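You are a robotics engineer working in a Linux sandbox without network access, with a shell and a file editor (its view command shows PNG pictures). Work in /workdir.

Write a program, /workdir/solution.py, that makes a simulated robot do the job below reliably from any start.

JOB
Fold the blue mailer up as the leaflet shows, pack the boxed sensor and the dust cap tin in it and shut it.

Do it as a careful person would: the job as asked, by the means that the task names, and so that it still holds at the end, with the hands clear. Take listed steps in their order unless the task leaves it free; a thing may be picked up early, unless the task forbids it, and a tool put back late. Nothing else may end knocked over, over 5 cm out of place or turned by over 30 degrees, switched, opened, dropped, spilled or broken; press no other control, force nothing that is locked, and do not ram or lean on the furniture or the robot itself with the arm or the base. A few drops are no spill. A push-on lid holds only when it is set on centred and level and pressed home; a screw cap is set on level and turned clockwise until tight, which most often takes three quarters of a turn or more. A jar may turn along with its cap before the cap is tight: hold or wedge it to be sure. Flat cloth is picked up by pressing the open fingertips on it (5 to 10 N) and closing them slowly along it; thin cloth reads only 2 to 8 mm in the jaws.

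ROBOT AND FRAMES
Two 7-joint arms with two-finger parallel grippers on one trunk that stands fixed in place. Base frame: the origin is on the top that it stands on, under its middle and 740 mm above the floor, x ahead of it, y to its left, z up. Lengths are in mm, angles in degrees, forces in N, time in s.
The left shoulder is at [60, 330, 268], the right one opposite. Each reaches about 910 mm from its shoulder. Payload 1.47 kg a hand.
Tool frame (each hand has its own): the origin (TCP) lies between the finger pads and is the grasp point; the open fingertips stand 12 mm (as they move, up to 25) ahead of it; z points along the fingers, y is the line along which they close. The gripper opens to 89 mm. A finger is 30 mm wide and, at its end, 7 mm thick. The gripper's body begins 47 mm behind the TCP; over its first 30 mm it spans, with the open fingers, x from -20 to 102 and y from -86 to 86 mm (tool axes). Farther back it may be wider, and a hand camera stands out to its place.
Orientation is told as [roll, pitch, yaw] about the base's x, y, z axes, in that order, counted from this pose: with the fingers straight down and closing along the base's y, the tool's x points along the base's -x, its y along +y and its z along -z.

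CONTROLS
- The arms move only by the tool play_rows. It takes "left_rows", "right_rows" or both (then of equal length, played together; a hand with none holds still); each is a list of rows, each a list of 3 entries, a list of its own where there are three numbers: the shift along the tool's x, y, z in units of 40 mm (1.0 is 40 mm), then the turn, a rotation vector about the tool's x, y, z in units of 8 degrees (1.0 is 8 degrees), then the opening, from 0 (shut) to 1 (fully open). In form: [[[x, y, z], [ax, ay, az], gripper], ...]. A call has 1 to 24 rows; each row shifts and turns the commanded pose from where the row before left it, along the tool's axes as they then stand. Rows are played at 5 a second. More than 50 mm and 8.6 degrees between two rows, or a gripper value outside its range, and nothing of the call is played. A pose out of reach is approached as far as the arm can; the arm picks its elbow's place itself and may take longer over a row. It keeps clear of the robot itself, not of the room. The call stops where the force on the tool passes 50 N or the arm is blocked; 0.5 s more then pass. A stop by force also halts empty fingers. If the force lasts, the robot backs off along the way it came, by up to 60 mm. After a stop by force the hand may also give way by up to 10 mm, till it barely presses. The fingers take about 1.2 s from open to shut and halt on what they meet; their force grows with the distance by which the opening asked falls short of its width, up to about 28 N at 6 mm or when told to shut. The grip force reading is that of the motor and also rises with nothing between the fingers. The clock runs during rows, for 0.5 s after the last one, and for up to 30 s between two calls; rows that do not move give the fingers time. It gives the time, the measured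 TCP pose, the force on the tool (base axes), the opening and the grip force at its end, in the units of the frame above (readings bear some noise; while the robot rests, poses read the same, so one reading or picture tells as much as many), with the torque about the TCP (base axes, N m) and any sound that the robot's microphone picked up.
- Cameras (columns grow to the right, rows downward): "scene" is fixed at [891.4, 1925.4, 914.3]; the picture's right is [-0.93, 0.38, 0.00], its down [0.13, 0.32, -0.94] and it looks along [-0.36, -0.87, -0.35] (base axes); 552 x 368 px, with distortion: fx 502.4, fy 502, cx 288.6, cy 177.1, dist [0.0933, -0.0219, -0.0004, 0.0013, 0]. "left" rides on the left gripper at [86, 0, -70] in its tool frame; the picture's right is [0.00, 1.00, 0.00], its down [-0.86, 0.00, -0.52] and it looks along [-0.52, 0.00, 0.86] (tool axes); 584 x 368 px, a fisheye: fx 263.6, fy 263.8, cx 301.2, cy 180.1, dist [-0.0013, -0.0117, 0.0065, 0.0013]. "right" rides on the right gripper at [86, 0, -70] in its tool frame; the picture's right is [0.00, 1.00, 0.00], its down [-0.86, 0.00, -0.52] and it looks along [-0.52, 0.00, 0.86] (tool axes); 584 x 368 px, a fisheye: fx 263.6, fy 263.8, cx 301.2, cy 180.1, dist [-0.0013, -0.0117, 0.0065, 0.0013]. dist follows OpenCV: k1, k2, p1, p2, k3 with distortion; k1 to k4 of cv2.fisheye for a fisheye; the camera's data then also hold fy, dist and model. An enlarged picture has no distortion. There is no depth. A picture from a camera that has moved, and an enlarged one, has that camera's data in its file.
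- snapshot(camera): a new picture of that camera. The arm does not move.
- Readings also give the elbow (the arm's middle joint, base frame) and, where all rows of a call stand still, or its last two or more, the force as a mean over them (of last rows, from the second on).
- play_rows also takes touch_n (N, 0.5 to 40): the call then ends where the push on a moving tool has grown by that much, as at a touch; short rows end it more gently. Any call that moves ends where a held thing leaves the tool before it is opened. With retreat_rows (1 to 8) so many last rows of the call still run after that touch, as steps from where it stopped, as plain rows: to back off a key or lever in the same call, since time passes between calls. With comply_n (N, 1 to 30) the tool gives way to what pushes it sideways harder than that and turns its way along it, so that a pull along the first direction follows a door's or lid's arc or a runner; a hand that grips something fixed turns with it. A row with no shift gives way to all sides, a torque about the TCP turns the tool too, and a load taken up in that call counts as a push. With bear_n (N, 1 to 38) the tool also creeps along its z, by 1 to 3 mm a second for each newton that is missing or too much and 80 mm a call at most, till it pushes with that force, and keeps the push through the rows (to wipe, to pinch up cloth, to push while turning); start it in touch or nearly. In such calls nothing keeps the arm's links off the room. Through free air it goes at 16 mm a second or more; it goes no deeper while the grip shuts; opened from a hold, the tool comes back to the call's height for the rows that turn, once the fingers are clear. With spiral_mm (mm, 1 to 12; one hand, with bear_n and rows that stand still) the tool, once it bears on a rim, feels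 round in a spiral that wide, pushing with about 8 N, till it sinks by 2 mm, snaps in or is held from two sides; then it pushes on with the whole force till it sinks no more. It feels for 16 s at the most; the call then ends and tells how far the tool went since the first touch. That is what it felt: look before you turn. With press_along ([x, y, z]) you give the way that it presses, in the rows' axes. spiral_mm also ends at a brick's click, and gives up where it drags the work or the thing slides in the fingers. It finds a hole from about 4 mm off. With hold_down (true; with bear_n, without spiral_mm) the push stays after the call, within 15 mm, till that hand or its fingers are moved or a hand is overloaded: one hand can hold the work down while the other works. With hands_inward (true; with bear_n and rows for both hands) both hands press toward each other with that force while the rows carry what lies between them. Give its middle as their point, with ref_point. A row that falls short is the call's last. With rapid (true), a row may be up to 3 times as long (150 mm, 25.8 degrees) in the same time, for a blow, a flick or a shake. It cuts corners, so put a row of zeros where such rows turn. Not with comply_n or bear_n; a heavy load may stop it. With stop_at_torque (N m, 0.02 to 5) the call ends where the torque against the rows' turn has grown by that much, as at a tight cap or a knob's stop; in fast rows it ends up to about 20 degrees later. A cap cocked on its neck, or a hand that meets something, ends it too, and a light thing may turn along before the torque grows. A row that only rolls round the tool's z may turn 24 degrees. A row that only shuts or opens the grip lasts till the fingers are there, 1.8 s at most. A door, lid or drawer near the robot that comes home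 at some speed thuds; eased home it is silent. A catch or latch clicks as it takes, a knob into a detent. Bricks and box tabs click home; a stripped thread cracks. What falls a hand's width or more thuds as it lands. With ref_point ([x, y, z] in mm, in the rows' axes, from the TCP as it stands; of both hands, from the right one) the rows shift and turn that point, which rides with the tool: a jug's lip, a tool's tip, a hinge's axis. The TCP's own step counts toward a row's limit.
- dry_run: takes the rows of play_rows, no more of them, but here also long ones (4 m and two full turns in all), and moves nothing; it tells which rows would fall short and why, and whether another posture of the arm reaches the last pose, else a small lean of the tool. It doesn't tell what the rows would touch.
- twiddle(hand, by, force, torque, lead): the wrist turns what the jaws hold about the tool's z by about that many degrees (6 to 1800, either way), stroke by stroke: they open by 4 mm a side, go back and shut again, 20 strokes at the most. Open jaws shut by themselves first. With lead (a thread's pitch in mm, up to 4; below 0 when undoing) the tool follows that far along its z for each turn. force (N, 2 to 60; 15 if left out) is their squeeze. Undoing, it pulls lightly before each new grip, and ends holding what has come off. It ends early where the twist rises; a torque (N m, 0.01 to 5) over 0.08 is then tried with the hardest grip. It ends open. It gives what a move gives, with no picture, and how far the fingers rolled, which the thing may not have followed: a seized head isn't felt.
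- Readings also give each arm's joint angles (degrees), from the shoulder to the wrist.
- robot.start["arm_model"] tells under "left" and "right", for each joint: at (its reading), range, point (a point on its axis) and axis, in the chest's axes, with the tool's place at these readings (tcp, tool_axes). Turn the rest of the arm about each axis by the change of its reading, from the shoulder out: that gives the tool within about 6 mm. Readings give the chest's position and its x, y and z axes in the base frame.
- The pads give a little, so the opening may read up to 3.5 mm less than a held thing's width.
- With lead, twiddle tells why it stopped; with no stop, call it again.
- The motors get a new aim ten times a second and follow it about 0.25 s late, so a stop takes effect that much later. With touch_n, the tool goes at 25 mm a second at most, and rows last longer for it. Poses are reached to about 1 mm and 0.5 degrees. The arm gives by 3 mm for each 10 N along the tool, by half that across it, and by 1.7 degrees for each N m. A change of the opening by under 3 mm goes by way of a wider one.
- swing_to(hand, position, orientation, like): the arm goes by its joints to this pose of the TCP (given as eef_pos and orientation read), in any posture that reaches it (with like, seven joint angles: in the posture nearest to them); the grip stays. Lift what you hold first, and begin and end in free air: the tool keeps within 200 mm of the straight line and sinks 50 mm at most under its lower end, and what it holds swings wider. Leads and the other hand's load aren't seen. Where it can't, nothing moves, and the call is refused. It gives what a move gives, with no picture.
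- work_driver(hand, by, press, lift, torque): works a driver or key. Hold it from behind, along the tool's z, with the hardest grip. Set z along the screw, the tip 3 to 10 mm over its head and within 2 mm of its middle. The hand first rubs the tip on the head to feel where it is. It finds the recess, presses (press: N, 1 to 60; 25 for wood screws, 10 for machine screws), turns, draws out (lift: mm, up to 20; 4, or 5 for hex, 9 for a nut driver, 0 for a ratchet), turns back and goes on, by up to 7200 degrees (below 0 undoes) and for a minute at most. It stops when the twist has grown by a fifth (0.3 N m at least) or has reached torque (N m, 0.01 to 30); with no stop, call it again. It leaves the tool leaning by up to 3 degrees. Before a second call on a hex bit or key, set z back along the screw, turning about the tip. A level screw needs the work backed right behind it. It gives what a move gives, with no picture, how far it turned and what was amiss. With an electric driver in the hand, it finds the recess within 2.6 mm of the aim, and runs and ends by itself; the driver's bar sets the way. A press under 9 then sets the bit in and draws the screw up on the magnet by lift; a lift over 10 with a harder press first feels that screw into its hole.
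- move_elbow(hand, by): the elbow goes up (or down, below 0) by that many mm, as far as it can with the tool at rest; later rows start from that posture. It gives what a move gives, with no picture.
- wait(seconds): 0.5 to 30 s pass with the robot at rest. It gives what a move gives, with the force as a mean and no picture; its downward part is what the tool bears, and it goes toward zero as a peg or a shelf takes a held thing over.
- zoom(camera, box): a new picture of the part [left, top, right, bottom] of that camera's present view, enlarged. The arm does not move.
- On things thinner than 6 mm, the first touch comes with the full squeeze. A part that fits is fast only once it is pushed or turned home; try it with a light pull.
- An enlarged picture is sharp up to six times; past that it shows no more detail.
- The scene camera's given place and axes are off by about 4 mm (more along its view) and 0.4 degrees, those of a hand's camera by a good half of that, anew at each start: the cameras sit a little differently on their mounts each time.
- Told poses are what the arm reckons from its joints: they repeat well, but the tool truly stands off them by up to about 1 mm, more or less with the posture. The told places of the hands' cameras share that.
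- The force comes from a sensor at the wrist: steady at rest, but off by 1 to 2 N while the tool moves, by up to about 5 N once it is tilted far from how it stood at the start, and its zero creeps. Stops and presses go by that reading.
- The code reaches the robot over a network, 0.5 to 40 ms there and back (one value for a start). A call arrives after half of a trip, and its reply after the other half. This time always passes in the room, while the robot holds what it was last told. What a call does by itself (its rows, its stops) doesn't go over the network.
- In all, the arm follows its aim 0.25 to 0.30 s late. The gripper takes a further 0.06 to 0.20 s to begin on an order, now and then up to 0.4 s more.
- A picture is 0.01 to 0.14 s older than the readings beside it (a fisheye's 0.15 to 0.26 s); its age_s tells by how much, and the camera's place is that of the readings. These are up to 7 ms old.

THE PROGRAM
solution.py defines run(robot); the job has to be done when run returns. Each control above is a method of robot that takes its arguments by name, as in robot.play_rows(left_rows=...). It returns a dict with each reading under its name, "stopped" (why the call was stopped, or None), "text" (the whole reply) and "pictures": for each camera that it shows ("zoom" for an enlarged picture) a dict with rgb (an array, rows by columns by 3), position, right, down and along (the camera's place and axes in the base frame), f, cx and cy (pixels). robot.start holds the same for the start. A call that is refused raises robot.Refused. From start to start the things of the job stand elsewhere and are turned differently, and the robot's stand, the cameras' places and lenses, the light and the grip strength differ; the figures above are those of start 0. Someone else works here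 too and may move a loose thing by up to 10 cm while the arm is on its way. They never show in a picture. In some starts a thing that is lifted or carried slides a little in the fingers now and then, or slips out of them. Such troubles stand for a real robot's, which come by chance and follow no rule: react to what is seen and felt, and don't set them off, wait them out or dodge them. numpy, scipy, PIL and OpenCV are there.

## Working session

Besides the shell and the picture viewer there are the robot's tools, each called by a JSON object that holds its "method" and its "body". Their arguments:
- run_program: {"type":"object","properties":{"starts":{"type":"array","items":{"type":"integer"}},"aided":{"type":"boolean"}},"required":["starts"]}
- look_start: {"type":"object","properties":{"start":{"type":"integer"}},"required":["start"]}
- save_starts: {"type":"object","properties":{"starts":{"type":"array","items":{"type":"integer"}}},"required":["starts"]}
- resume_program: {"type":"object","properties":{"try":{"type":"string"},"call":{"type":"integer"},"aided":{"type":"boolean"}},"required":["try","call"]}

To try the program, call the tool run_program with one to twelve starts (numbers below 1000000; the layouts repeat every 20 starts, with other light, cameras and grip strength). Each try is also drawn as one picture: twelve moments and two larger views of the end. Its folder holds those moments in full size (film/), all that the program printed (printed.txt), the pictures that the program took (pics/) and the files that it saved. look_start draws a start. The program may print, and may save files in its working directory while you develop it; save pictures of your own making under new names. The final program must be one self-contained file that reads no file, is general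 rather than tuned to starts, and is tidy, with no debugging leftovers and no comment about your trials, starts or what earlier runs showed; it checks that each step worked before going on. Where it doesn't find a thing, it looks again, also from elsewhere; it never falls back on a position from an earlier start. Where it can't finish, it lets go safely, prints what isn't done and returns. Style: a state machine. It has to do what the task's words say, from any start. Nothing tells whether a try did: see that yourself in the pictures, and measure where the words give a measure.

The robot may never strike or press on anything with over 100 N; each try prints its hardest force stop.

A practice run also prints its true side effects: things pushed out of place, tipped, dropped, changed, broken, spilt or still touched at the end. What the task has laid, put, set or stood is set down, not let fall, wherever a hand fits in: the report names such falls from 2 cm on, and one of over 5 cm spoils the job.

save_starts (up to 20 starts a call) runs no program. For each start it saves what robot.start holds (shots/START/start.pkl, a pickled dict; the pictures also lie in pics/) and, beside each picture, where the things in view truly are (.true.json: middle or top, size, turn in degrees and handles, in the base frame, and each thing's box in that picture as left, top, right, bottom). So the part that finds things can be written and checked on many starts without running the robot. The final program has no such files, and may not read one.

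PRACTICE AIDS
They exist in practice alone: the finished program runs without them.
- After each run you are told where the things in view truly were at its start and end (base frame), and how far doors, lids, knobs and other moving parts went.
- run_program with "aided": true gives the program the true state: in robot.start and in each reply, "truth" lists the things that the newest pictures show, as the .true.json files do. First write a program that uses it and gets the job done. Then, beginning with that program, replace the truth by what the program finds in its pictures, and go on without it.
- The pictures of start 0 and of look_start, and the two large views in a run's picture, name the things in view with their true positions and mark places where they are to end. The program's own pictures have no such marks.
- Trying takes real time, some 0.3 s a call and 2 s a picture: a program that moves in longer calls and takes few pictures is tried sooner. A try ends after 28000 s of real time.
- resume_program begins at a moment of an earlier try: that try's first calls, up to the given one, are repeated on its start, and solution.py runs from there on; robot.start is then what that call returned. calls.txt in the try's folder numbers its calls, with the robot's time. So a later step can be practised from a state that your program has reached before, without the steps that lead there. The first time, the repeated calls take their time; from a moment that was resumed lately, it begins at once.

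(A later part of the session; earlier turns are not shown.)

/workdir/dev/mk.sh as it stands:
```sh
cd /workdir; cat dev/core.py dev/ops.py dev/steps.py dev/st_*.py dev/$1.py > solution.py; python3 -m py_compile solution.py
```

```bash
cd /workdir && wc -l src/*.py && cat src/mk.sh && cat src/a_geom.py && cat src/b_arm.py
```

```text
  157 src/a_geom.py
  280 src/b_arm.py
  343 src/c_vision.py
  239 src/d_paths.py
  814 src/e_job.py
   24 src/x1.py
  108 src/z_dev.py
 1965 total
#!/bin/bash
# usage: mk.sh [final | 'python settings']
cd /workdir/src
if [ "$1" = final ]; then cat a_geom.py b_arm.py c_vision.py d_paths.py e_job.py > ../solution.py
else (cat a_geom.py b_arm.py c_vision.py d_paths.py e_job.py; echo "VERBOSE=0; PEEK=(); FAKE=0; RESUME=None; STOP_AT=(); SPLIT=(); ${1:-pass}"; cat z_dev.py) > ../solution.py; fi
python3 -m py_compile ../solution.py
"""Folds the blue mailer as its leaflet shows, packs the sensor and the tin, and shuts it.

Lengths are in mm and angles in degrees. The mailer's own frame has its origin under the middle
of the floor, y toward the lid and z up. A "place" is [x, y, yaw] in the base frame.
"""
import re
from collections import Counter, namedtuple
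from itertools import islice, product
from operator import itemgetter

import cv2
import numpy as np
from scipy.spatial.transform import Rotation


# ---------------------------------------------------------------- geometry

def vec(*values):
    return np.array(values, float)


def unit(v):
    return np.asarray(v, float) / np.linalg.norm(v)


def sin(angle):
    return np.sin(np.radians(angle))


def cos(angle):
    return np.cos(np.radians(angle))


def wrap(angle, period=360):
    return (angle + period / 2) % period - period / 2


def rot_x(angle):
    c, s = cos(angle), sin(angle)
    return np.array([[1, 0, 0], [0, c, -s], [0, s, c]])


def rot_y(angle):
    c, s = cos(angle), sin(angle)
    return np.array([[c, 0, s], [0, 1, 0], [-s, 0, c]])


def rot_z(angle):
    c, s = cos(angle), sin(angle)
    return np.array([[c, -s, 0], [s, c, 0], [0, 0, 1]])


def turn_matrix(rotvec):
    return Rotation.from_rotvec(rotvec, degrees=True).as_matrix()


def turn_vector(matrix):
    return Rotation.from_matrix(matrix).as_rotvec(degrees=True)


def heading(rot):
    return np.degrees(np.arctan2(rot[1, 0], rot[0, 0]))


def roll_pitch_yaw(rot):
    yaw = heading(rot)
    rest = rot_z(-yaw) @ rot
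    return np.r_[np.degrees([np.arctan2(-rest[1, 2], rest[1, 1]), np.arctan2(-rest[2, 0], rest[0, 0])]), yaw]


def distance_to_segment(points, a, b):
    along = b - a
    t = np.clip(((points - a) * along).sum(-1) / ((along * along).sum(-1) + 1e-9), 0, 1)
    return np.linalg.norm(points - a - t[..., None] * along, axis=-1)


def to_base(place, points):
    return np.asarray(points, float) @ rot_z(place[2]).T + vec(place[0], place[1], 0)


def to_local(place, points):
    return (np.asarray(points, float) - vec(place[0], place[1], 0)) @ rot_z(place[2])


first = itemgetter(0)
UP, FRONT, BACK = vec(0, 0, 1), vec(0, -1, 0), vec(0, 1, 0)
TOOL_ZERO = np.diag([-1.0, 1.0, -1.0])
FULL_GAP = 88.8
CAMERA_SEAT = vec(86, 0, -70)

# tip is the point midway between the ends of the fingers, rot the tool's axes, gap the opening.
Pose = namedtuple("Pose", "tip rot gap")


def finger_length(gap):
    """How far the fingertips stand ahead of the TCP at this opening."""
    return np.sqrt(55.0 ** 2 - (gap / 2 - 9.0) ** 2) - 29.7


def tcp_of(pose):
    return pose.tip - pose.rot[:, 2] * finger_length(pose.gap)


def tool_axes(fingers, camera):
    z = unit(fingers)
    x = unit(camera - z * np.dot(camera, z))
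    return np.column_stack([x, np.cross(z, x), z])


def upright(camera):
    return tool_axes(-UP, camera)


def shifted(pose, by):
    return pose._replace(tip=pose.tip + np.asarray(by, float))


def at_height(pose, z):
    return pose._replace(tip=vec(pose.tip[0], pose.tip[1], z))


def opened(pose, gap):
    return pose._replace(gap=gap)


def same_pose(a, b):
    return abs(a.tip - b.tip).max() < 1 and abs(a.rot - b.rot).max() < 0.01 and a.gap == b.gap


def swung(pose, rot, about):
    return Pose(about + rot @ (pose.tip - about), rot @ pose.rot, pose.gap)


def placed(place, path):
    """A path given in a thing's own frame, in the base frame."""
    return [Pose(to_base(place, p.tip), rot_z(place[2]) @ p.rot, p.gap) for p in path]


def subdivided(path, step, turn):
    """The poses after the first one, with others put in so that no step is longer than given."""
    poses = []
    for a, b in zip(path, path[1:]):
        spin = turn_vector(a.rot.T @ b.rot)
        size = max(np.linalg.norm(b.tip - a.tip) / step, np.linalg.norm(spin) / turn,
                   abs(b.gap - a.gap) / 12)
        count = max(1, int(np.ceil(size - 1e-6)))
        for t in np.arange(1, count) / count:
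            poses.append(Pose(a.tip + (b.tip - a.tip) * t, a.rot @ turn_matrix(spin * t),
                              a.gap + (b.gap - a.gap) * t))
        poses.append(b)
    return poses


class Trouble(Exception):
    """A step did not work."""


# ---------------------------------------------------------------- arms

# The trunk's post between the arms, as capsules: two ends and a radius.
POST = [(vec(0, 0, 0), vec(0, 0, 60), 47), (vec(-10, 0, 110), vec(-60, 0, 110), 55),
        (vec(-40, 0, 100), vec(-200, 0, 900), 20)]
WRIST = 247
LINK_RADII = vec(62, 62, 58, 52, 52, 55, 52, 50, 50, 50, 48, 52)
HAND_RADII = np.r_[LINK_RADII[-4:], 24, 20, 20, 14, 14]


class Kinematics:
    """One arm's joints. Every method works on a stack of postures."""

    def __init__(self, start, side):
        model = start["arm_model"][side]
        chest, origin = np.array(start["chest axes"]).T, np.array(start["chest position"])
        self.zero, self.limits = np.array(model["at"]), np.array(model["range"])
        self.points = np.array(model["point"]) @ chest.T + origin
        self.axes = np.array([unit(chest @ axis) for axis in model["axis"]])
        self.tcp = chest @ model["tcp"] + origin
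        self.rot = chest @ Rotation.from_matrix(np.array(model["tool_axes"]).T).as_matrix()
        self.skews = np.array([np.cross(np.eye(3), axis) for axis in self.axes])
        self.foot = self.points[0] * vec(1, 1, 0)

    def forward(self, q):
        """The TCP, the tool's axes, and each joint's point and axis."""
        angle = (q - self.zero)[:, :, None, None]
        turns = np.eye(3) + sin(angle) * self.skews + (1 - cos(angle)) * (self.skews @ self.skews)
        rot, shift = np.tile(np.eye(3), (len(q), 1, 1)), np.zeros((len(q), 3))
        points, axes = np.empty((2, len(q), 7, 3))
        for i in range(7):
            points[:, i], axes[:, i] = rot @ self.points[i] + shift, rot @ self.axes[i]
            rot = rot @ turns[:, i]
            shift = points[:, i] - rot @ self.points[i]
        return rot @ self.tcp + shift, rot @ self.rot, points, axes

    def solve(self, pose, q, rounds):
        """The postures at this pose that lie nearest to q, and which of them reach it."""
        goal = tcp_of(pose)
        for _ in range(rounds):
            tcp, rot, points, axes = self.forward(q)
            spin = Rotation.from_matrix(pose.rot @ rot.transpose(0, 2, 1)).as_rotvec()
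            error = np.hstack([(goal - tcp) / 300, spin])
            size = np.linalg.norm(error, axis=1)
            if size.max() < 5e-4:
                break
            columns = np.concatenate([np.cross(axes, tcp[:, None] - points) / 300, axes], 2)
            damping = (1e-4 + 0.03 * np.minimum(size, 1))[:, None, None] * np.eye(6)
            push = np.linalg.solve(columns.transpose(0, 2, 1) @ columns + damping, error[..., None])
            step = np.degrees(columns @ push)[..., 0]
            step *= np.minimum(1, 30 / (abs(step).max(1, keepdims=True) + 1e-9))
            q = np.clip(q + step, *self.limits.T)
        return q, size < 5e-3

    def links(self, q):
        """The middles of balls with LINK_RADII that fill the arm, from its foot to the gripper."""
        tcp, rot, p, _ = self.forward(q)
        chain = [self.foot + UP * z + 0 * tcp for z in (50, 160, 268)]
        chain += [(p[:, 1] + p[:, 3]) / 2, p[:, 2], p[:, 3], (p[:, 3] + p[:, 4]) / 2, p[:, 4]]
        return np.stack(chain + [tcp - rot[:, :, 2] * d for d in (WRIST, 195, 145, 90)], 1)

    def room(self, q):
        """The least margin to the joints' ends, the robot itself, the table and things behind."""
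        joints = np.minimum(q - self.limits[:, 0], self.limits[:, 1] - q) * vec(1, 1, 1, 2, 1, 1, 1)
        balls = self.links(q)
        outer = balls[:, 7:]
        column = distance_to_segment(outer, self.foot, self.foot + UP * 288) - 95
        upper_arm = distance_to_segment(outer, balls[:, 2:3], balls[:, 4:5]) - 95
        post = [distance_to_segment(balls[:, 5:9], a, b) - r - 45 for a, b, r in POST]
        table = balls[:, 5:9, 2] - vec(70, 55, 45, 45)
        behind = np.maximum(balls[:, 4:7, 2] - 310, balls[:, 4:7, 0] + 80)
        return np.hstack([joints, column, upper_arm, table, behind] + post).min(1)


def hand_balls(pose):
    """The middles of balls with HAND_RADII that fill the wrist, camera, knuckles and fingers."""
    knuckle, pad, end = 33 + 0.38 * pose.gap, pose.gap / 2 + 3, finger_length(pose.gap) - 14
    local = [(0, 0, -d) for d in (WRIST, 195, 145, 90)]
    local += [(93, 0, -82), (0, knuckle, -52), (0, -knuckle, -52), (0, pad, end), (0, -pad, end)]
    return tcp_of(pose) + np.array(local) @ pose.rot.T


def gap_between(balls, radii, others, other_radii):
    distance = np.linalg.norm(balls[..., :, None, :] - others, axis=-1)
    return (distance - radii[:, None] - other_radii).min((-1, -2))


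def hands_gap(poses, other_poses):
    """The least room between a hand in any of the poses and one in any of the others."""
    balls = np.array([hand_balls(pose) for pose in poses])
    return min(gap_between(balls, HAND_RADII, hand_balls(pose), HAND_RADII).min() for pose in other_poses)


Plan = namedtuple("Plan", "score postures")


class Hand:
    """Moves one gripper along paths of poses, and plans postures that reach them."""

    def __init__(self, session, side):
        self.session, self.side = session, side
        self.sign = 1 if side == "left" else -1
        self.arm = Kinematics(session.reading, side)
        self.other = None
        self.gap = min(FULL_GAP, float(self.read("finger_gap")))
        self.mount_error = np.zeros(6)
        self.take_readings()

    def read(self, name):
        return np.array(self.session.reading[f"{self.side}_{name}"], float)

    @property
    def measured(self):
        rot = Rotation.from_euler("xyz", self.read("orientation"), degrees=True).as_matrix() @ TOOL_ZERO
        gap = min(FULL_GAP, float(self.read("finger_gap")))
        return Pose(self.read("eef_pos") + rot[:, 2] * finger_length(gap), rot, gap)

    @property
    def pose(self):
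        """The pose that the hand was last told."""
        return Pose(self.tcp + self.rot[:, 2] * finger_length(self.gap), self.rot, self.gap)

    @property
    def posture(self):
        return self.read("joint angles")[None]

    def take_readings(self):
        """Takes the measured pose for the commanded one; true while nothing pushes the hand."""
        self.tcp, self.rot = self.read("eef_pos"), self.measured.rot

    def play(self, rows, **options):
        reply = self.session.call("play_rows", **{f"{self.side}_rows": rows}, **options)
        if reply["stopped"] or "bear_n" in options or "out of reach" in reply["text"]:
            self.take_readings()
        return reply

    def row_to(self, pose, last_gap):
        # A very small change of the opening goes by way of a wider one, so it is put off.
        if pose.gap == last_gap or min(abs(pose.gap - self.gap), abs(pose.gap - last_gap)) >= 4:
            self.gap = pose.gap
        tcp = tcp_of(opened(pose, self.gap))
        row = [(self.rot.T @ (tcp - self.tcp) / 40).tolist(),
               (turn_vector(self.rot.T @ pose.rot) / 8).tolist(), float(self.gap / FULL_GAP)]
        self.tcp, self.rot = tcp, pose.rot
        return row

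    def move(self, path, step=35, turn=7, rest=0, **options):
        """Goes along the path, then rests for some rows. True if it ended at a touch."""
        path = list(path)
        while len(path) > 1 and same_pose(path[0], self.pose):
            path.pop(0)
        for _ in range(6):
            poses = subdivided([self.pose] + path, step, turn) + path[-1:] * rest
            for done in range(0, len(poses), 24):
                rows = [self.row_to(pose, path[-1].gap) for pose in poses[done:done + 24]]
                why = self.play(rows, **options)["stopped"]
                if why:
                    break
            if not why:
                return False
            if "held thing left" not in why:
                if "touch_n" in options:
                    return True
                raise Trouble(f"the {self.side} hand was stopped: {why}")
            row = re.search(r"row (\d+)", why)
            path, rest = poses[done + (int(row.group(1)) - 1 if row else 0):] or path[-1:], 0
        raise Trouble(f"the {self.side} hand keeps being stopped")

    def grip(self, gap, rest=2):
        self.move([opened(self.pose, gap)], rest=rest)

    def press_down(self, force, rows=7, hold=False):
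        options = {"hold_down": True} if hold else {}
        still = [[0, 0, 0], [0, 0, 0], float(self.gap / FULL_GAP)]
        self.play([still] * rows, bear_n=force, press_along=(self.rot.T @ -UP).tolist(), **options)

    def plan(self, path, beside=None):
        """The best way to follow the path, with the other arm in the postures `beside` if given."""
        wrist = tcp_of(path[0]) - path[0].rot[:, 2] * WRIST - self.arm.foot
        heading = np.degrees(np.arctan2(wrist[1], wrist[0])) * self.arm.axes[0, 2]
        seeds = [(heading - 0.7 * elbow, -20, elbow, 140, 0, 60, roll)
                 for elbow in (-60, -30, 0, 30, 60) for roll in (-120, 0, 120)]
        q, reached = self.arm.solve(path[0], np.array(seeds, float), 30)
        return self.follow(path, q[reached], beside)

    def follow(self, path, q, beside):
        """Follows the path from each of the postures q, and gives the one with the most room."""
        steps = path[:1] + subdivided([opened(pose, 40) for pose in path], 70, 14)
        score = np.full(len(q), min(25, *map(self.hand_room, path + steps)), float)
        trail = np.empty((len(q), 0, 7))
        others = None if beside is None else self.other.arm.links(beside).reshape(-1, 3)
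        for pose in steps:
            if not len(q):
                break
            after, reached = self.arm.solve(pose, q, 10)
            score = np.minimum(score, self.arm.room(after))
            if others is not None:
                score = np.minimum(score, gap_between(self.arm.links(after)[:, :-2], LINK_RADII[:-2],
                                                      others, np.tile(LINK_RADII, len(beside))) - 25)
            keep = reached & (abs(after - q).max(1) < 50) & (score > -10)
            trail = np.concatenate([trail, after[:, None]], 1)[keep]
            q, score = after[keep], score[keep]
        if not len(q):
            return Plan(-99, None)
        score -= 0.05 * abs(trail[:, 0, 2]) + 0.4 * np.maximum(abs(trail[..., 2:5:2]).max(1) - (60, 90), 0).sum(1)
        best = np.argmax(score - 0.01 * abs(trail[:, 0] - self.posture).max(1))
        return Plan(score[best], trail[best])

    def hand_room(self, pose):
        """The hand's margin to the post, the arms' columns and the other shoulder."""
        columns = [(hand.arm.foot, hand.arm.foot + UP * 288, 60) for hand in (self, self.other)]
        balls = hand_balls(pose)
        shoulder = np.linalg.norm(balls[:4] - self.other.arm.foot - UP * 268, axis=1).min() - 208
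        return 8 + min(shoulder, *((distance_to_segment(balls[3:], a, b) - r - HAND_RADII[3:]).min()
                                   for a, b, r in POST + columns))

    def swing(self, pose, posture):
        """Goes by the joints. False if the robot finds no way."""
        try:
            reply = self.session.call("swing_to", hand=self.side, like=posture.tolist(),
                                      position=tcp_of(opened(pose, self.gap)).tolist(),
                                      orientation=roll_pitch_yaw(pose.rot @ TOOL_ZERO).tolist())
        except self.session.robot.Refused:
            return False
        self.take_readings()
        if reply["stopped"]:
            raise Trouble(f"the {self.side} hand was stopped: {reply['stopped']}")
        return True

    def travel(self, path, height):
        """Goes over `height` to the start of the path, in a posture that reaches all of it."""
        above = opened(at_height(path[0], max(height, path[0].tip[2])), self.gap)
        work, beside = [above] + list(path), self.other.posture
        plan = self.plan(work, beside)
        if plan.postures is None:
            raise Trouble(f"the {self.side} hand cannot reach its work")
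        self.take_readings()
        if self.pose.tip[2] < height - 5:
            self.move([at_height(self.pose, height)], step=48)
        enough = min(plan.score, 18) - 3
        straight = [self.pose] + subdivided([self.pose, above], 50, 20)
        if (self.follow([self.pose] + work, self.posture, beside).score < enough
                or min(map(self.hand_room, straight)) < 15
                or hands_gap(straight, [self.other.pose]) < 10):
            if not self.swing(above, plan.postures[0]):
                self.move(self.joint_way(above, plan.postures[0]), step=48, turn=8.4)
                if self.follow(work, self.posture, beside).score < enough:
                    self.swing(above, plan.postures[0])
        self.move([above, path[0]], step=48, turn=8.4)
        if np.linalg.norm(self.measured.tip - path[0].tip) > 15:
            raise Trouble(f"the {self.side} hand did not get to its work")

    def joint_way(self, goal, posture):
        """Poses that lead to the goal as the joints would, but without sinking on the way."""
        change = posture - self.posture
        share = np.linspace(0, 1, int(abs(change).max() / 20) + 3)[1:-1]
        tcps, rots, _, _ = self.arm.forward(self.posture + change * share[:, None])
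        tips = tcps + rots[:, :, 2] * finger_length(self.gap)
        tips[:, 2] = np.maximum(tips[:, 2], np.interp(share, [0, 1], [self.pose.tip[2], goal.tip[2]]))
        return [Pose(tip, rot, self.gap) for tip, rot in zip(tips, rots)] + [goal]


class Session:
    """The robot, its newest readings and the clicks that it has heard."""

    def __init__(self, robot):
        self.robot, self.reading, self.clicks = robot, robot.start, 0

    def call(self, control, **arguments):
        reply = getattr(self.robot, control)(**arguments)
        if "left_eef_pos" in reply:
            self.reading = reply
        heard = re.search(r"heard:(.*)", reply.get("text", ""))
        self.clicks += heard.group(1).count("click") if heard else 0
        return reply

    def wait(self, seconds):
        self.call("wait", seconds=seconds)
```

```bash
cd /workdir && sed -n 1,420p src/e_job.py
```

```text
# ---------------------------------------------------------------- the job

# Where the mailer is worked on, which hand holds its front wall there, and how.
Station = namedtuple("Station", "place holder grip")
WALL_STATION = Station(vec(275, 110, 185), "left", Grip(-40, -1))
SIDE_STATIONS = {-1: Station(vec(260, 30, 110), "left", Grip(55, 1)),
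                 1: Station(vec(260, -30, 70), "right", Grip(-55, -1))}
LID_STATIONS = {1: Station(vec(270, -80, 60), "right", Grip(0, -1)),
                -1: Station(vec(270, 80, 120), "left", Grip(0, 1))}
LIFT_PLACE = vec(260, 80, 100)
PARKING = {SENSOR.name: vec(295, -280), TIN.name: vec(290, -370)}
SENSOR_SPOT, TIN_SPOT = vec(-37, 0), vec(29, 1)
GOOD_SCORE, FAIR_SCORE = 15, 2
HOLD_FORCE = 27
SIDE_CREASES = ("outer", "top", "inner")

Hold = namedtuple("Hold", "hand grip place")
# Where an item is carried: the tool's axes there, the way, how high it is lifted and where it lands.
Goal = namedtuple("Goal", "rot way lift floor")


def partner(item):
    return TIN if item is SENSOR else SENSOR


def suffix(side):
    return "+" if side > 0 else "-"


class Workbench:
    """Both hands, what they know of the things, and the skills that several steps share."""

    def __init__(self, robot):
        self.session = Session(robot)
        self.left, self.right = self.hands = Hand(self.session, "left"), Hand(self.session, "right")
        self.left.other, self.right.other = self.right, self.left
        self.mailer = self.table = self.bare = self.hold = None
        self.items = {}
        self.views = []
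        self.front_rest = 50

    # ---- moving

    @property
    def clear_height(self):
        return 350 if self.mailer is None else max(130, self.mailer.outline()[:, 2].max() + 80)

    def is_holding(self, hand):
        return self.hold is not None and self.hold.hand is hand

    def stand_back(self, hand, path=()):
        """Takes the hand out to its side, clear of the path, where its camera overlooks the table."""
        for x, y in ((290, 480), (160, 630)):
            rest = Pose(vec(x, y * hand.sign, 340), upright((cos(20), sin(20) * hand.sign, 0)), FULL_GAP)
            if all(np.hypot(*(pose.tip - pose.rot[:, 2] * back - rest.tip)[:2]) > 260
                   for pose in path for back in (0, WRIST)):
                break
        if np.linalg.norm(hand.pose.tip - rest.tip) > 10:
            hand.travel([rest], self.clear_height)

    def go(self, hand, path):
        """Brings the hand to the start of the path; the other one makes room unless it holds."""
        if not self.is_holding(hand.other):
            self.stand_back(hand.other, path)
        hand.travel(path, self.clear_height)

    def approach(self, hand, path):
        """Like go, but a hand that is already near goes straight."""
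        if np.linalg.norm(hand.pose.tip - path[0].tip) < 130:
            hand.move(path[:1])
        else:
            self.go(hand, path)

    def withdraw(self):
        """Opens the hands a little and draws them back and up, wherever they are."""
        if self.hold:
            self.hold = None
            self.mailer.expect("front", self.front_rest, 15)
        for hand in self.hands:
            hand.take_readings()
            if hand.pose.tip[2] > self.clear_height - 10:
                continue
            away = unit((hand.pose.tip - hand.rot[:, 2] * 100 - to_base(self.mailer.place, (0, 30, 0))) * (1, 1, 0))
            try:
                hand.grip(min(FULL_GAP, hand.measured.gap + 16) if hand.measured.gap > 1.5 else 0)
                out = backed_off(hand.pose, 45)
                hand.move([out, shifted(out, away * 50 + UP * 40)])
            except Trouble:
                continue

    # ---- looking

    def snap(self, hands=None):
        self.session.wait(0.5)
        self.views = [View(hand, self.session.call("snapshot", camera=hand.side)["pictures"][hand.side])
                      for hand in hands or self.hands]
        return self.views

    def look(self, moved=8, tolerance=2.0):
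        """Fits the mailer to both cameras' present views. False if they don't pin it down."""
        views = self.snap()
        for spread in (moved, 30, 70):
            fit = fit_mailer(views, self.mailer.shape, np.r_[spread, spread, spread / 3, self.mailer.slack])
            if fit.agreement > 0.55:
                self.mailer.shape = fit.shape
                return fit.doubt[:2].max() < tolerance
        return False

    def decide(self, guesses, moved=8):
        """Takes, of several guesses at some creases' angles, the one that explains the views best."""
        views, fits = self.snap(), []
        for guess in guesses:
            self.mailer.expect_all(guess)
            fit = fit_mailer(views, self.mailer.shape, np.r_[moved, moved, moved / 3, self.mailer.slack])
            fits.append((fit.overlap, fit.shape, self.mailer.slack.copy()))
        _, self.mailer.shape, self.mailer.slack = max(fits, key=first)

    def viewpoints(self, hand, azimuths, distance):
        """Poses within reach from which the hand's camera sees the mailer, one for each azimuth."""
        middle = to_base(self.mailer.place, (0, 25, 0))
        for azimuth in azimuths:
            for aside in (0, 100, 200):
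                pose = viewing(middle + vec(0, aside * hand.sign, 0), azimuth, distance)
                if hands_gap([pose], [hand.other.pose]) > 60 and hand.plan([pose], hand.other.posture).score > 12:
                    yield pose
                    break

    def free_hand(self):
        if self.hold:
            return self.hold.hand.other
        return min(self.hands, key=lambda hand: np.hypot(*(hand.pose.tip - self.mailer.place)[:2]))

    def inspect(self, moved=8, hand=None):
        """Looks at the mailer from close above its front, or else from other sides."""
        hand, front = hand or self.free_hand(), self.mailer.place[2] - 90
        if not self.is_holding(hand.other):
            self.stand_back(hand.other)
        for pose in self.viewpoints(hand, front + vec(0, 45, -45, 90, -90), self.clear_height + 100):
            self.go(hand, [pose])
            if self.look(moved):
                return
        raise Trouble("the mailer is not seen as it should be")

    def locate(self, moved=8):
        if not self.look(moved, tolerance=0.6):
            self.inspect(moved)

    def expect_unmoved(self):
        before = self.mailer.place
        self.look(4)
        if np.linalg.norm(self.mailer.place - before) > 25:
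            raise Trouble("the mailer has been moved")

    def overlooks(self):
        """Views of the whole table, each pair from another place."""
        for x, y in ((330, 260), (260, 170), (300, 420)):
            free = [hand for hand in self.hands if not self.is_holding(hand)]
            for hand in sorted(free, key=lambda hand: -hand.sign * hand.pose.tip[1], reverse=True):
                hand.travel([Pose(vec(x, y * hand.sign, 360), upright((1, 0, 0)), FULL_GAP)], 350)
            yield TableMap(self.snap())

    def spot_item(self, item, table):
        place, score = table.seek_item(item)
        if score > 0.45:
            self.items[item.name] = place
        return score > 0.45

    def seek_item(self, item):
        if not (self.spot_item(item, TableMap(self.views))
                or any(self.spot_item(item, table) for table in self.overlooks())):
            raise Trouble(f"the {item.name} is nowhere to be seen")

    def refine_item(self, item, view):
        """Measures the item in a close view. False if it is not about where it was thought."""
        guess = self.items[item.name]
        on_card = np.linalg.norm(self.mailer.outline()[:, :2] - guess[:2], axis=1).min() < 15 or self.is_inside(item)
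        place, share = fit_item(view, item, guess, CARD if on_card else 0)
        if share > 0.5:
            self.items[item.name] = place
        return share > 0.5

    def in_mailer(self, item):
        """The item's place in the mailer's frame."""
        place = self.items[item.name]
        return np.r_[to_local(self.mailer.place, (*place[:2], 0))[:2], place[2] - self.mailer.place[2]]

    def is_inside(self, item):
        return (abs(self.in_mailer(item)[:2]) < vec(65, 40)).all()

    def drag(self, goal):
        """One stroke of the open fingertips on the flat blank; it follows them about half the way."""
        start = self.mailer.place
        shift = unit(goal[:2] - start[:2]) * min(130, 1.5 * np.linalg.norm(goal[:2] - start[:2]))
        end = start + np.r_[shift, np.clip(wrap(goal[2] - start[2]), -20, 20)]
        best = (FAIR_SCORE, None, None)
        for spot, hand, azimuth in product(((0, 0), (0, 120), (140, 0), (-140, 0)), self.hands, range(0, 360, 90)):
            press = Pose(vec(*spot, CARD), upright((cos(azimuth), sin(azimuth), 0)), 60)
            path = placed(start, [at_height(press, 50), shifted(press, UP * 4)]) + placed(end, [press])
            best = max(best, (hand.plan(path).score, hand, path), key=first)
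            if best[0] > GOOD_SCORE:
                break
        _, hand, path = best
        if hand is None:
            raise Trouble("the blank is out of reach")
        self.go(hand, path)
        self.expect_unmoved()
        hand.move(path[1:2])
        hand.press_down(10, rows=5)
        hand.move([at_height(path[2], hand.pose.tip[2])], step=12, turn=3, bear_n=10)
        hand.move([at_height(hand.pose, 20), at_height(hand.pose, 200)])
        self.mailer.shape[:3] = (start + end) / 2
        self.locate(30)

    # ---- holding the mailer by its front wall

    def pinch(self, hand, grip, places):
        """Pinches the front wall in a posture that can carry the mailer through the places."""
        for _ in range(3):
            path = self.mailer.path(pinch_path(grip, self.mailer["front"]))
            self.go(hand, [shifted(path[0], UP * 30)] + path + carry_path(places, grip))
            before = self.mailer.place
            self.look(4)
            if np.linalg.norm(self.mailer.place - before) < 12:
                break
        path = self.mailer.path(pinch_path(grip, self.mailer["front"]))
        hand.move(path[:2])
        hand.move(path[2:3], rest=3)
        self.hold = Hold(hand, grip, self.mailer.place)
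        if not 1.2 < hand.measured.gap < 6:
            raise Trouble("the front wall is not between the fingers")
        hand.move(path[3:])
        self.mailer.expect("front", 90, 2)

    def carry(self, places):
        """Slides the pinched mailer through the places. False if it did not keep up with the hand."""
        hand, grip, _ = self.hold
        hand.move(carry_path(places, grip), step=25, turn=5)
        self.hold = Hold(hand, grip, places[-1])
        self.move_hold([pinching(grip)])
        self.mailer.shape[:3] = places[-1]
        held = hand.measured.gap > 1.2
        if not held:
            self.mailer.expect("front", 75, 20)
        self.locate(3 if held else 70)
        return held and (abs(self.mailer.place - places[-1]) < vec(6, 6, 3)).all()

    def move_hold(self, path, **options):
        self.hold.hand.move(placed(self.hold.place, path), **options)

    def let_go(self):
        if self.hold:
            hand, ahead = self.hold.hand, rot_z(self.hold.place[2]) @ FRONT
            hand.grip(24, rest=1)
            hand.move([shifted(hand.pose, UP * 38), shifted(hand.pose, UP * 48 + ahead * 50)])
            self.hold = None
            self.mailer.expect("front", self.front_rest, 4 + (90 - self.front_rest) / 3)

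    def carry_score(self, hand, grip, places):
        return hand.plan(self.mailer.path(pinch_path(grip, self.mailer["front"])) + carry_path(places, grip)).score

    def next_leg(self, station):
        """The hand, grip and places of the next carry toward the station, and whether it is the last."""
        start, holder = self.mailer.place, getattr(self, station.holder)
        short = wrap(station.place[2] - start[2])
        ways = [way_between(start, station.place, turn) for turn in (short, short - np.copysign(360, short))]
        for way in ways:
            if self.carry_score(holder, station.grip, way) > FAIR_SCORE:
                return holder, station.grip, way, True
        parts = [way[:max(1, int(len(way) * share))] for share in (1, 0.75, 0.5, 0.25) for way in ways]
        for part in parts:
            score, hand, grip = max(((self.carry_score(hand, Grip(x, camera), part), hand, Grip(x, camera))
                                     for hand in self.hands for x in (-45, 45) for camera in (1, -1)),
                                    key=first)
            if score > FAIR_SCORE:
                return hand, grip, part, False
        raise Trouble("neither hand can carry the mailer from where it is")

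    def bring_to(self, station):
        """Ends with the mailer held at the station. Gives the hand that is free to work."""
        holder = getattr(self, station.holder)
        if self.hold and self.hold[:2] == (holder, station.grip):
            return holder.other
        for _ in range(5):
            self.let_go()
            self.locate()
            hand, grip, places, last = self.next_leg(station)
            self.pinch(hand, grip, places)
            if self.carry(places) and last:
                return holder.other
        raise Trouble("the mailer does not get to its place")

    # ---- moving the items

    def pick_path(self, item, rot):
        place, low = self.items[item.name], 5.5 + 16 * np.hypot(*rot[:2, 2])
        return [Pose(vec(place[0], place[1], z), rot, gap) for z, gap in
                ((110, 78), (32, 78), (low, 78), (low, item.width - 12))]

    def finger_room(self, item, pose):
        other = partner(item)
        rim = to_base(self.items[other.name], [(x, y, 0) for x, y in other.outline])
        pads = [at_height(pose, 0).tip + pose.rot[:, 1] * s * 46 + pose.rot[:, 0] * t * 12 for s in (1, -1) for t in (1, -1)]
        return min(distance_to_segment(np.array(pads), a, b).min() for a, b in zip(rim, np.roll(rim, 1, 0)))

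    def transfer_path(self, item, turn, goal):
        """Picks the item, turns it by `turn` on the goal's way and sets it down."""
        pick = self.pick_path(item, rot_z(-turn) @ goal.rot)
        low, shut = pick[-1].tip[2], pick[-1].gap
        over = [Pose(vec(x, y, low + goal.lift), goal.rot, shut) for x, y in goal.way]
        down = at_height(over[-1], low + goal.floor - 0.3)
        return pick + [at_height(pick[-1], low + goal.lift)] + over + [down, opened(down, item.width + 6)]

    def plan_transfer(self, item, goals):
        """The hand, turn and goal that suit best. The fingers close across the item's width."""
        options = []
        for hand, goal in product((self.right, self.left), goals):
            along = heading(goal.rot) - self.items[item.name][2]
            for turn in sorted(wrap(along + np.arange(0, 360, 45 if item is TIN else 180)), key=abs):
                path = self.transfer_path(item, turn, goal)
                score = min(hand.plan(path).score, 3 * (self.finger_room(item, path[2]) - 3))
                options.append((score, hand, turn, goal))
                if score > GOOD_SCORE:
                    return options[-1]
        return max(options, key=first)

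    def pick(self, item, goals):
        """Lifts the item. Gives the hand that has it, and its path from there to one of the goals."""
        for _ in range(4):
            score, hand, turn, goal = self.plan_transfer(item, goals)
            if score < 0:
                raise Trouble(f"the {item.name} is out of reach")
            self.go(hand, self.transfer_path(item, turn, goal))
            before = self.items[item.name]
            if not self.refine_item(item, self.snap([hand])[0]):
                self.seek_item(item)
                continue
            change = self.items[item.name] - before
            if np.linalg.norm(change) > 25:
                continue
            path = self.transfer_path(item, turn - change[2], goal)
            hand.move(path[:2])
            if hand.move(path[2:3], step=5, touch_n=12) and hand.measured.tip[2] > path[2].tip[2] + 7:
                hand.move(path[:1])
                continue
            hand.move(path[3:4], rest=2)
            hand.move(path[4:5], step=25)
            if self.has_item(hand, item):
                return hand, path[4:]
            hand.move(path[:1])
        raise Trouble(f"the {item.name} could not be picked up")

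    def carried(self, item, start, end):
        """The item's place after the hand has carried it from one pose to another."""
        return np.r_[end.tip[:2], self.items[item.name][2] + heading(end.rot) - heading(start.rot)]

    def has_item(self, hand, item):
        return abs(hand.measured.gap - item.width) < 6

    def set_down(self, hand, item, above, down, free):
        """False if the item was lost on the way."""
        if not self.has_item(hand, item):
            return False
        hand.move([above, shifted(down, UP * 12)], step=25)
        hand.move([down], step=5, touch_n=8)
        held = self.has_item(hand, item)
        hand.move([at_height(free, hand.pose.tip[2])], rest=2)
        hand.move([at_height(free, 110)])
        return held


class Job(Workbench):
    """The steps of the job. Each one checks its own result and raises Trouble if it is not right."""

    def survey(self):
        for table in self.overlooks():
            place, score = table.seek_blank()
            if score > 0.4:
                break
        else:
            raise Trouble("the blank is nowhere to be seen")
        self.table, self.mailer, views = table, Mailer(place), list(table.views)
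        for hand in (self.right, self.left):
            self.stand_back(hand.other)
            for azimuths in ((-70, -40, -100), (70, 40, 100)):
                for pose in islice(self.viewpoints(hand, azimuths, 380), 1):
                    self.go(hand, [pose])
                    views += self.snap([hand])
        fit = fit_mailer(views, self.mailer.shape, np.r_[10, 10, 5, self.mailer.slack], self.hands)
        if fit.agreement < 0.8:
            raise Trouble("the views of the blank disagree")
        self.mailer.shape = fit.shape
        self.views = views
        self.bare = table.bare()
        for item in (SENSOR, TIN):
            self.seek_item(item)
            self.bare |= np.linalg.norm(table.cells - self.items[item.name][:2], axis=-1) < item.width + 5

    def parking_spot(self, item):
        """The bare place on the table, beside the work and within reach, that suits the item best."""
        cells, foot = self.table.cells, self.right.arm.foot[:2]
        inland = cv2.distanceTransform(self.bare.astype(np.uint8), cv2.DIST_L2, 3) * TableMap.CELL > 32
        aside = (cells[..., 1] < -278) & (np.linalg.norm(cells - foot, axis=-1) > 190)
        apart = np.linalg.norm(cells - self.items[partner(item).name][:2], axis=-1) > 78
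        spots = cells[inland & aside & apart]
        if not len(spots):
            raise Trouble(f"there is no room to set the {item.name} aside")
        return spots[np.argmin(np.linalg.norm(spots - PARKING[item.name], axis=1))]

    def clear_table(self):
        """Sets the sensor and the tin aside, so that the blank has room."""
        def from_partners_spot(item):
            return np.linalg.norm(self.items[item.name][:2] - PARKING[partner(item).name])

        for item in sorted((SENSOR, TIN), key=from_partners_spot):
            spot = self.parking_spot(item)
            if np.linalg.norm(self.items[item.name][:2] - spot) < 15:
                continue
            way = [np.maximum(self.items[item.name][:2], (240, -np.inf)), spot]
            goals = [Goal(nodding(out, lean, camera), way, 32, 0)
                     for lean in (8, 22) for out in ((1, 0, 0), (0, 1, 0)) for camera in (1, -1)]
```

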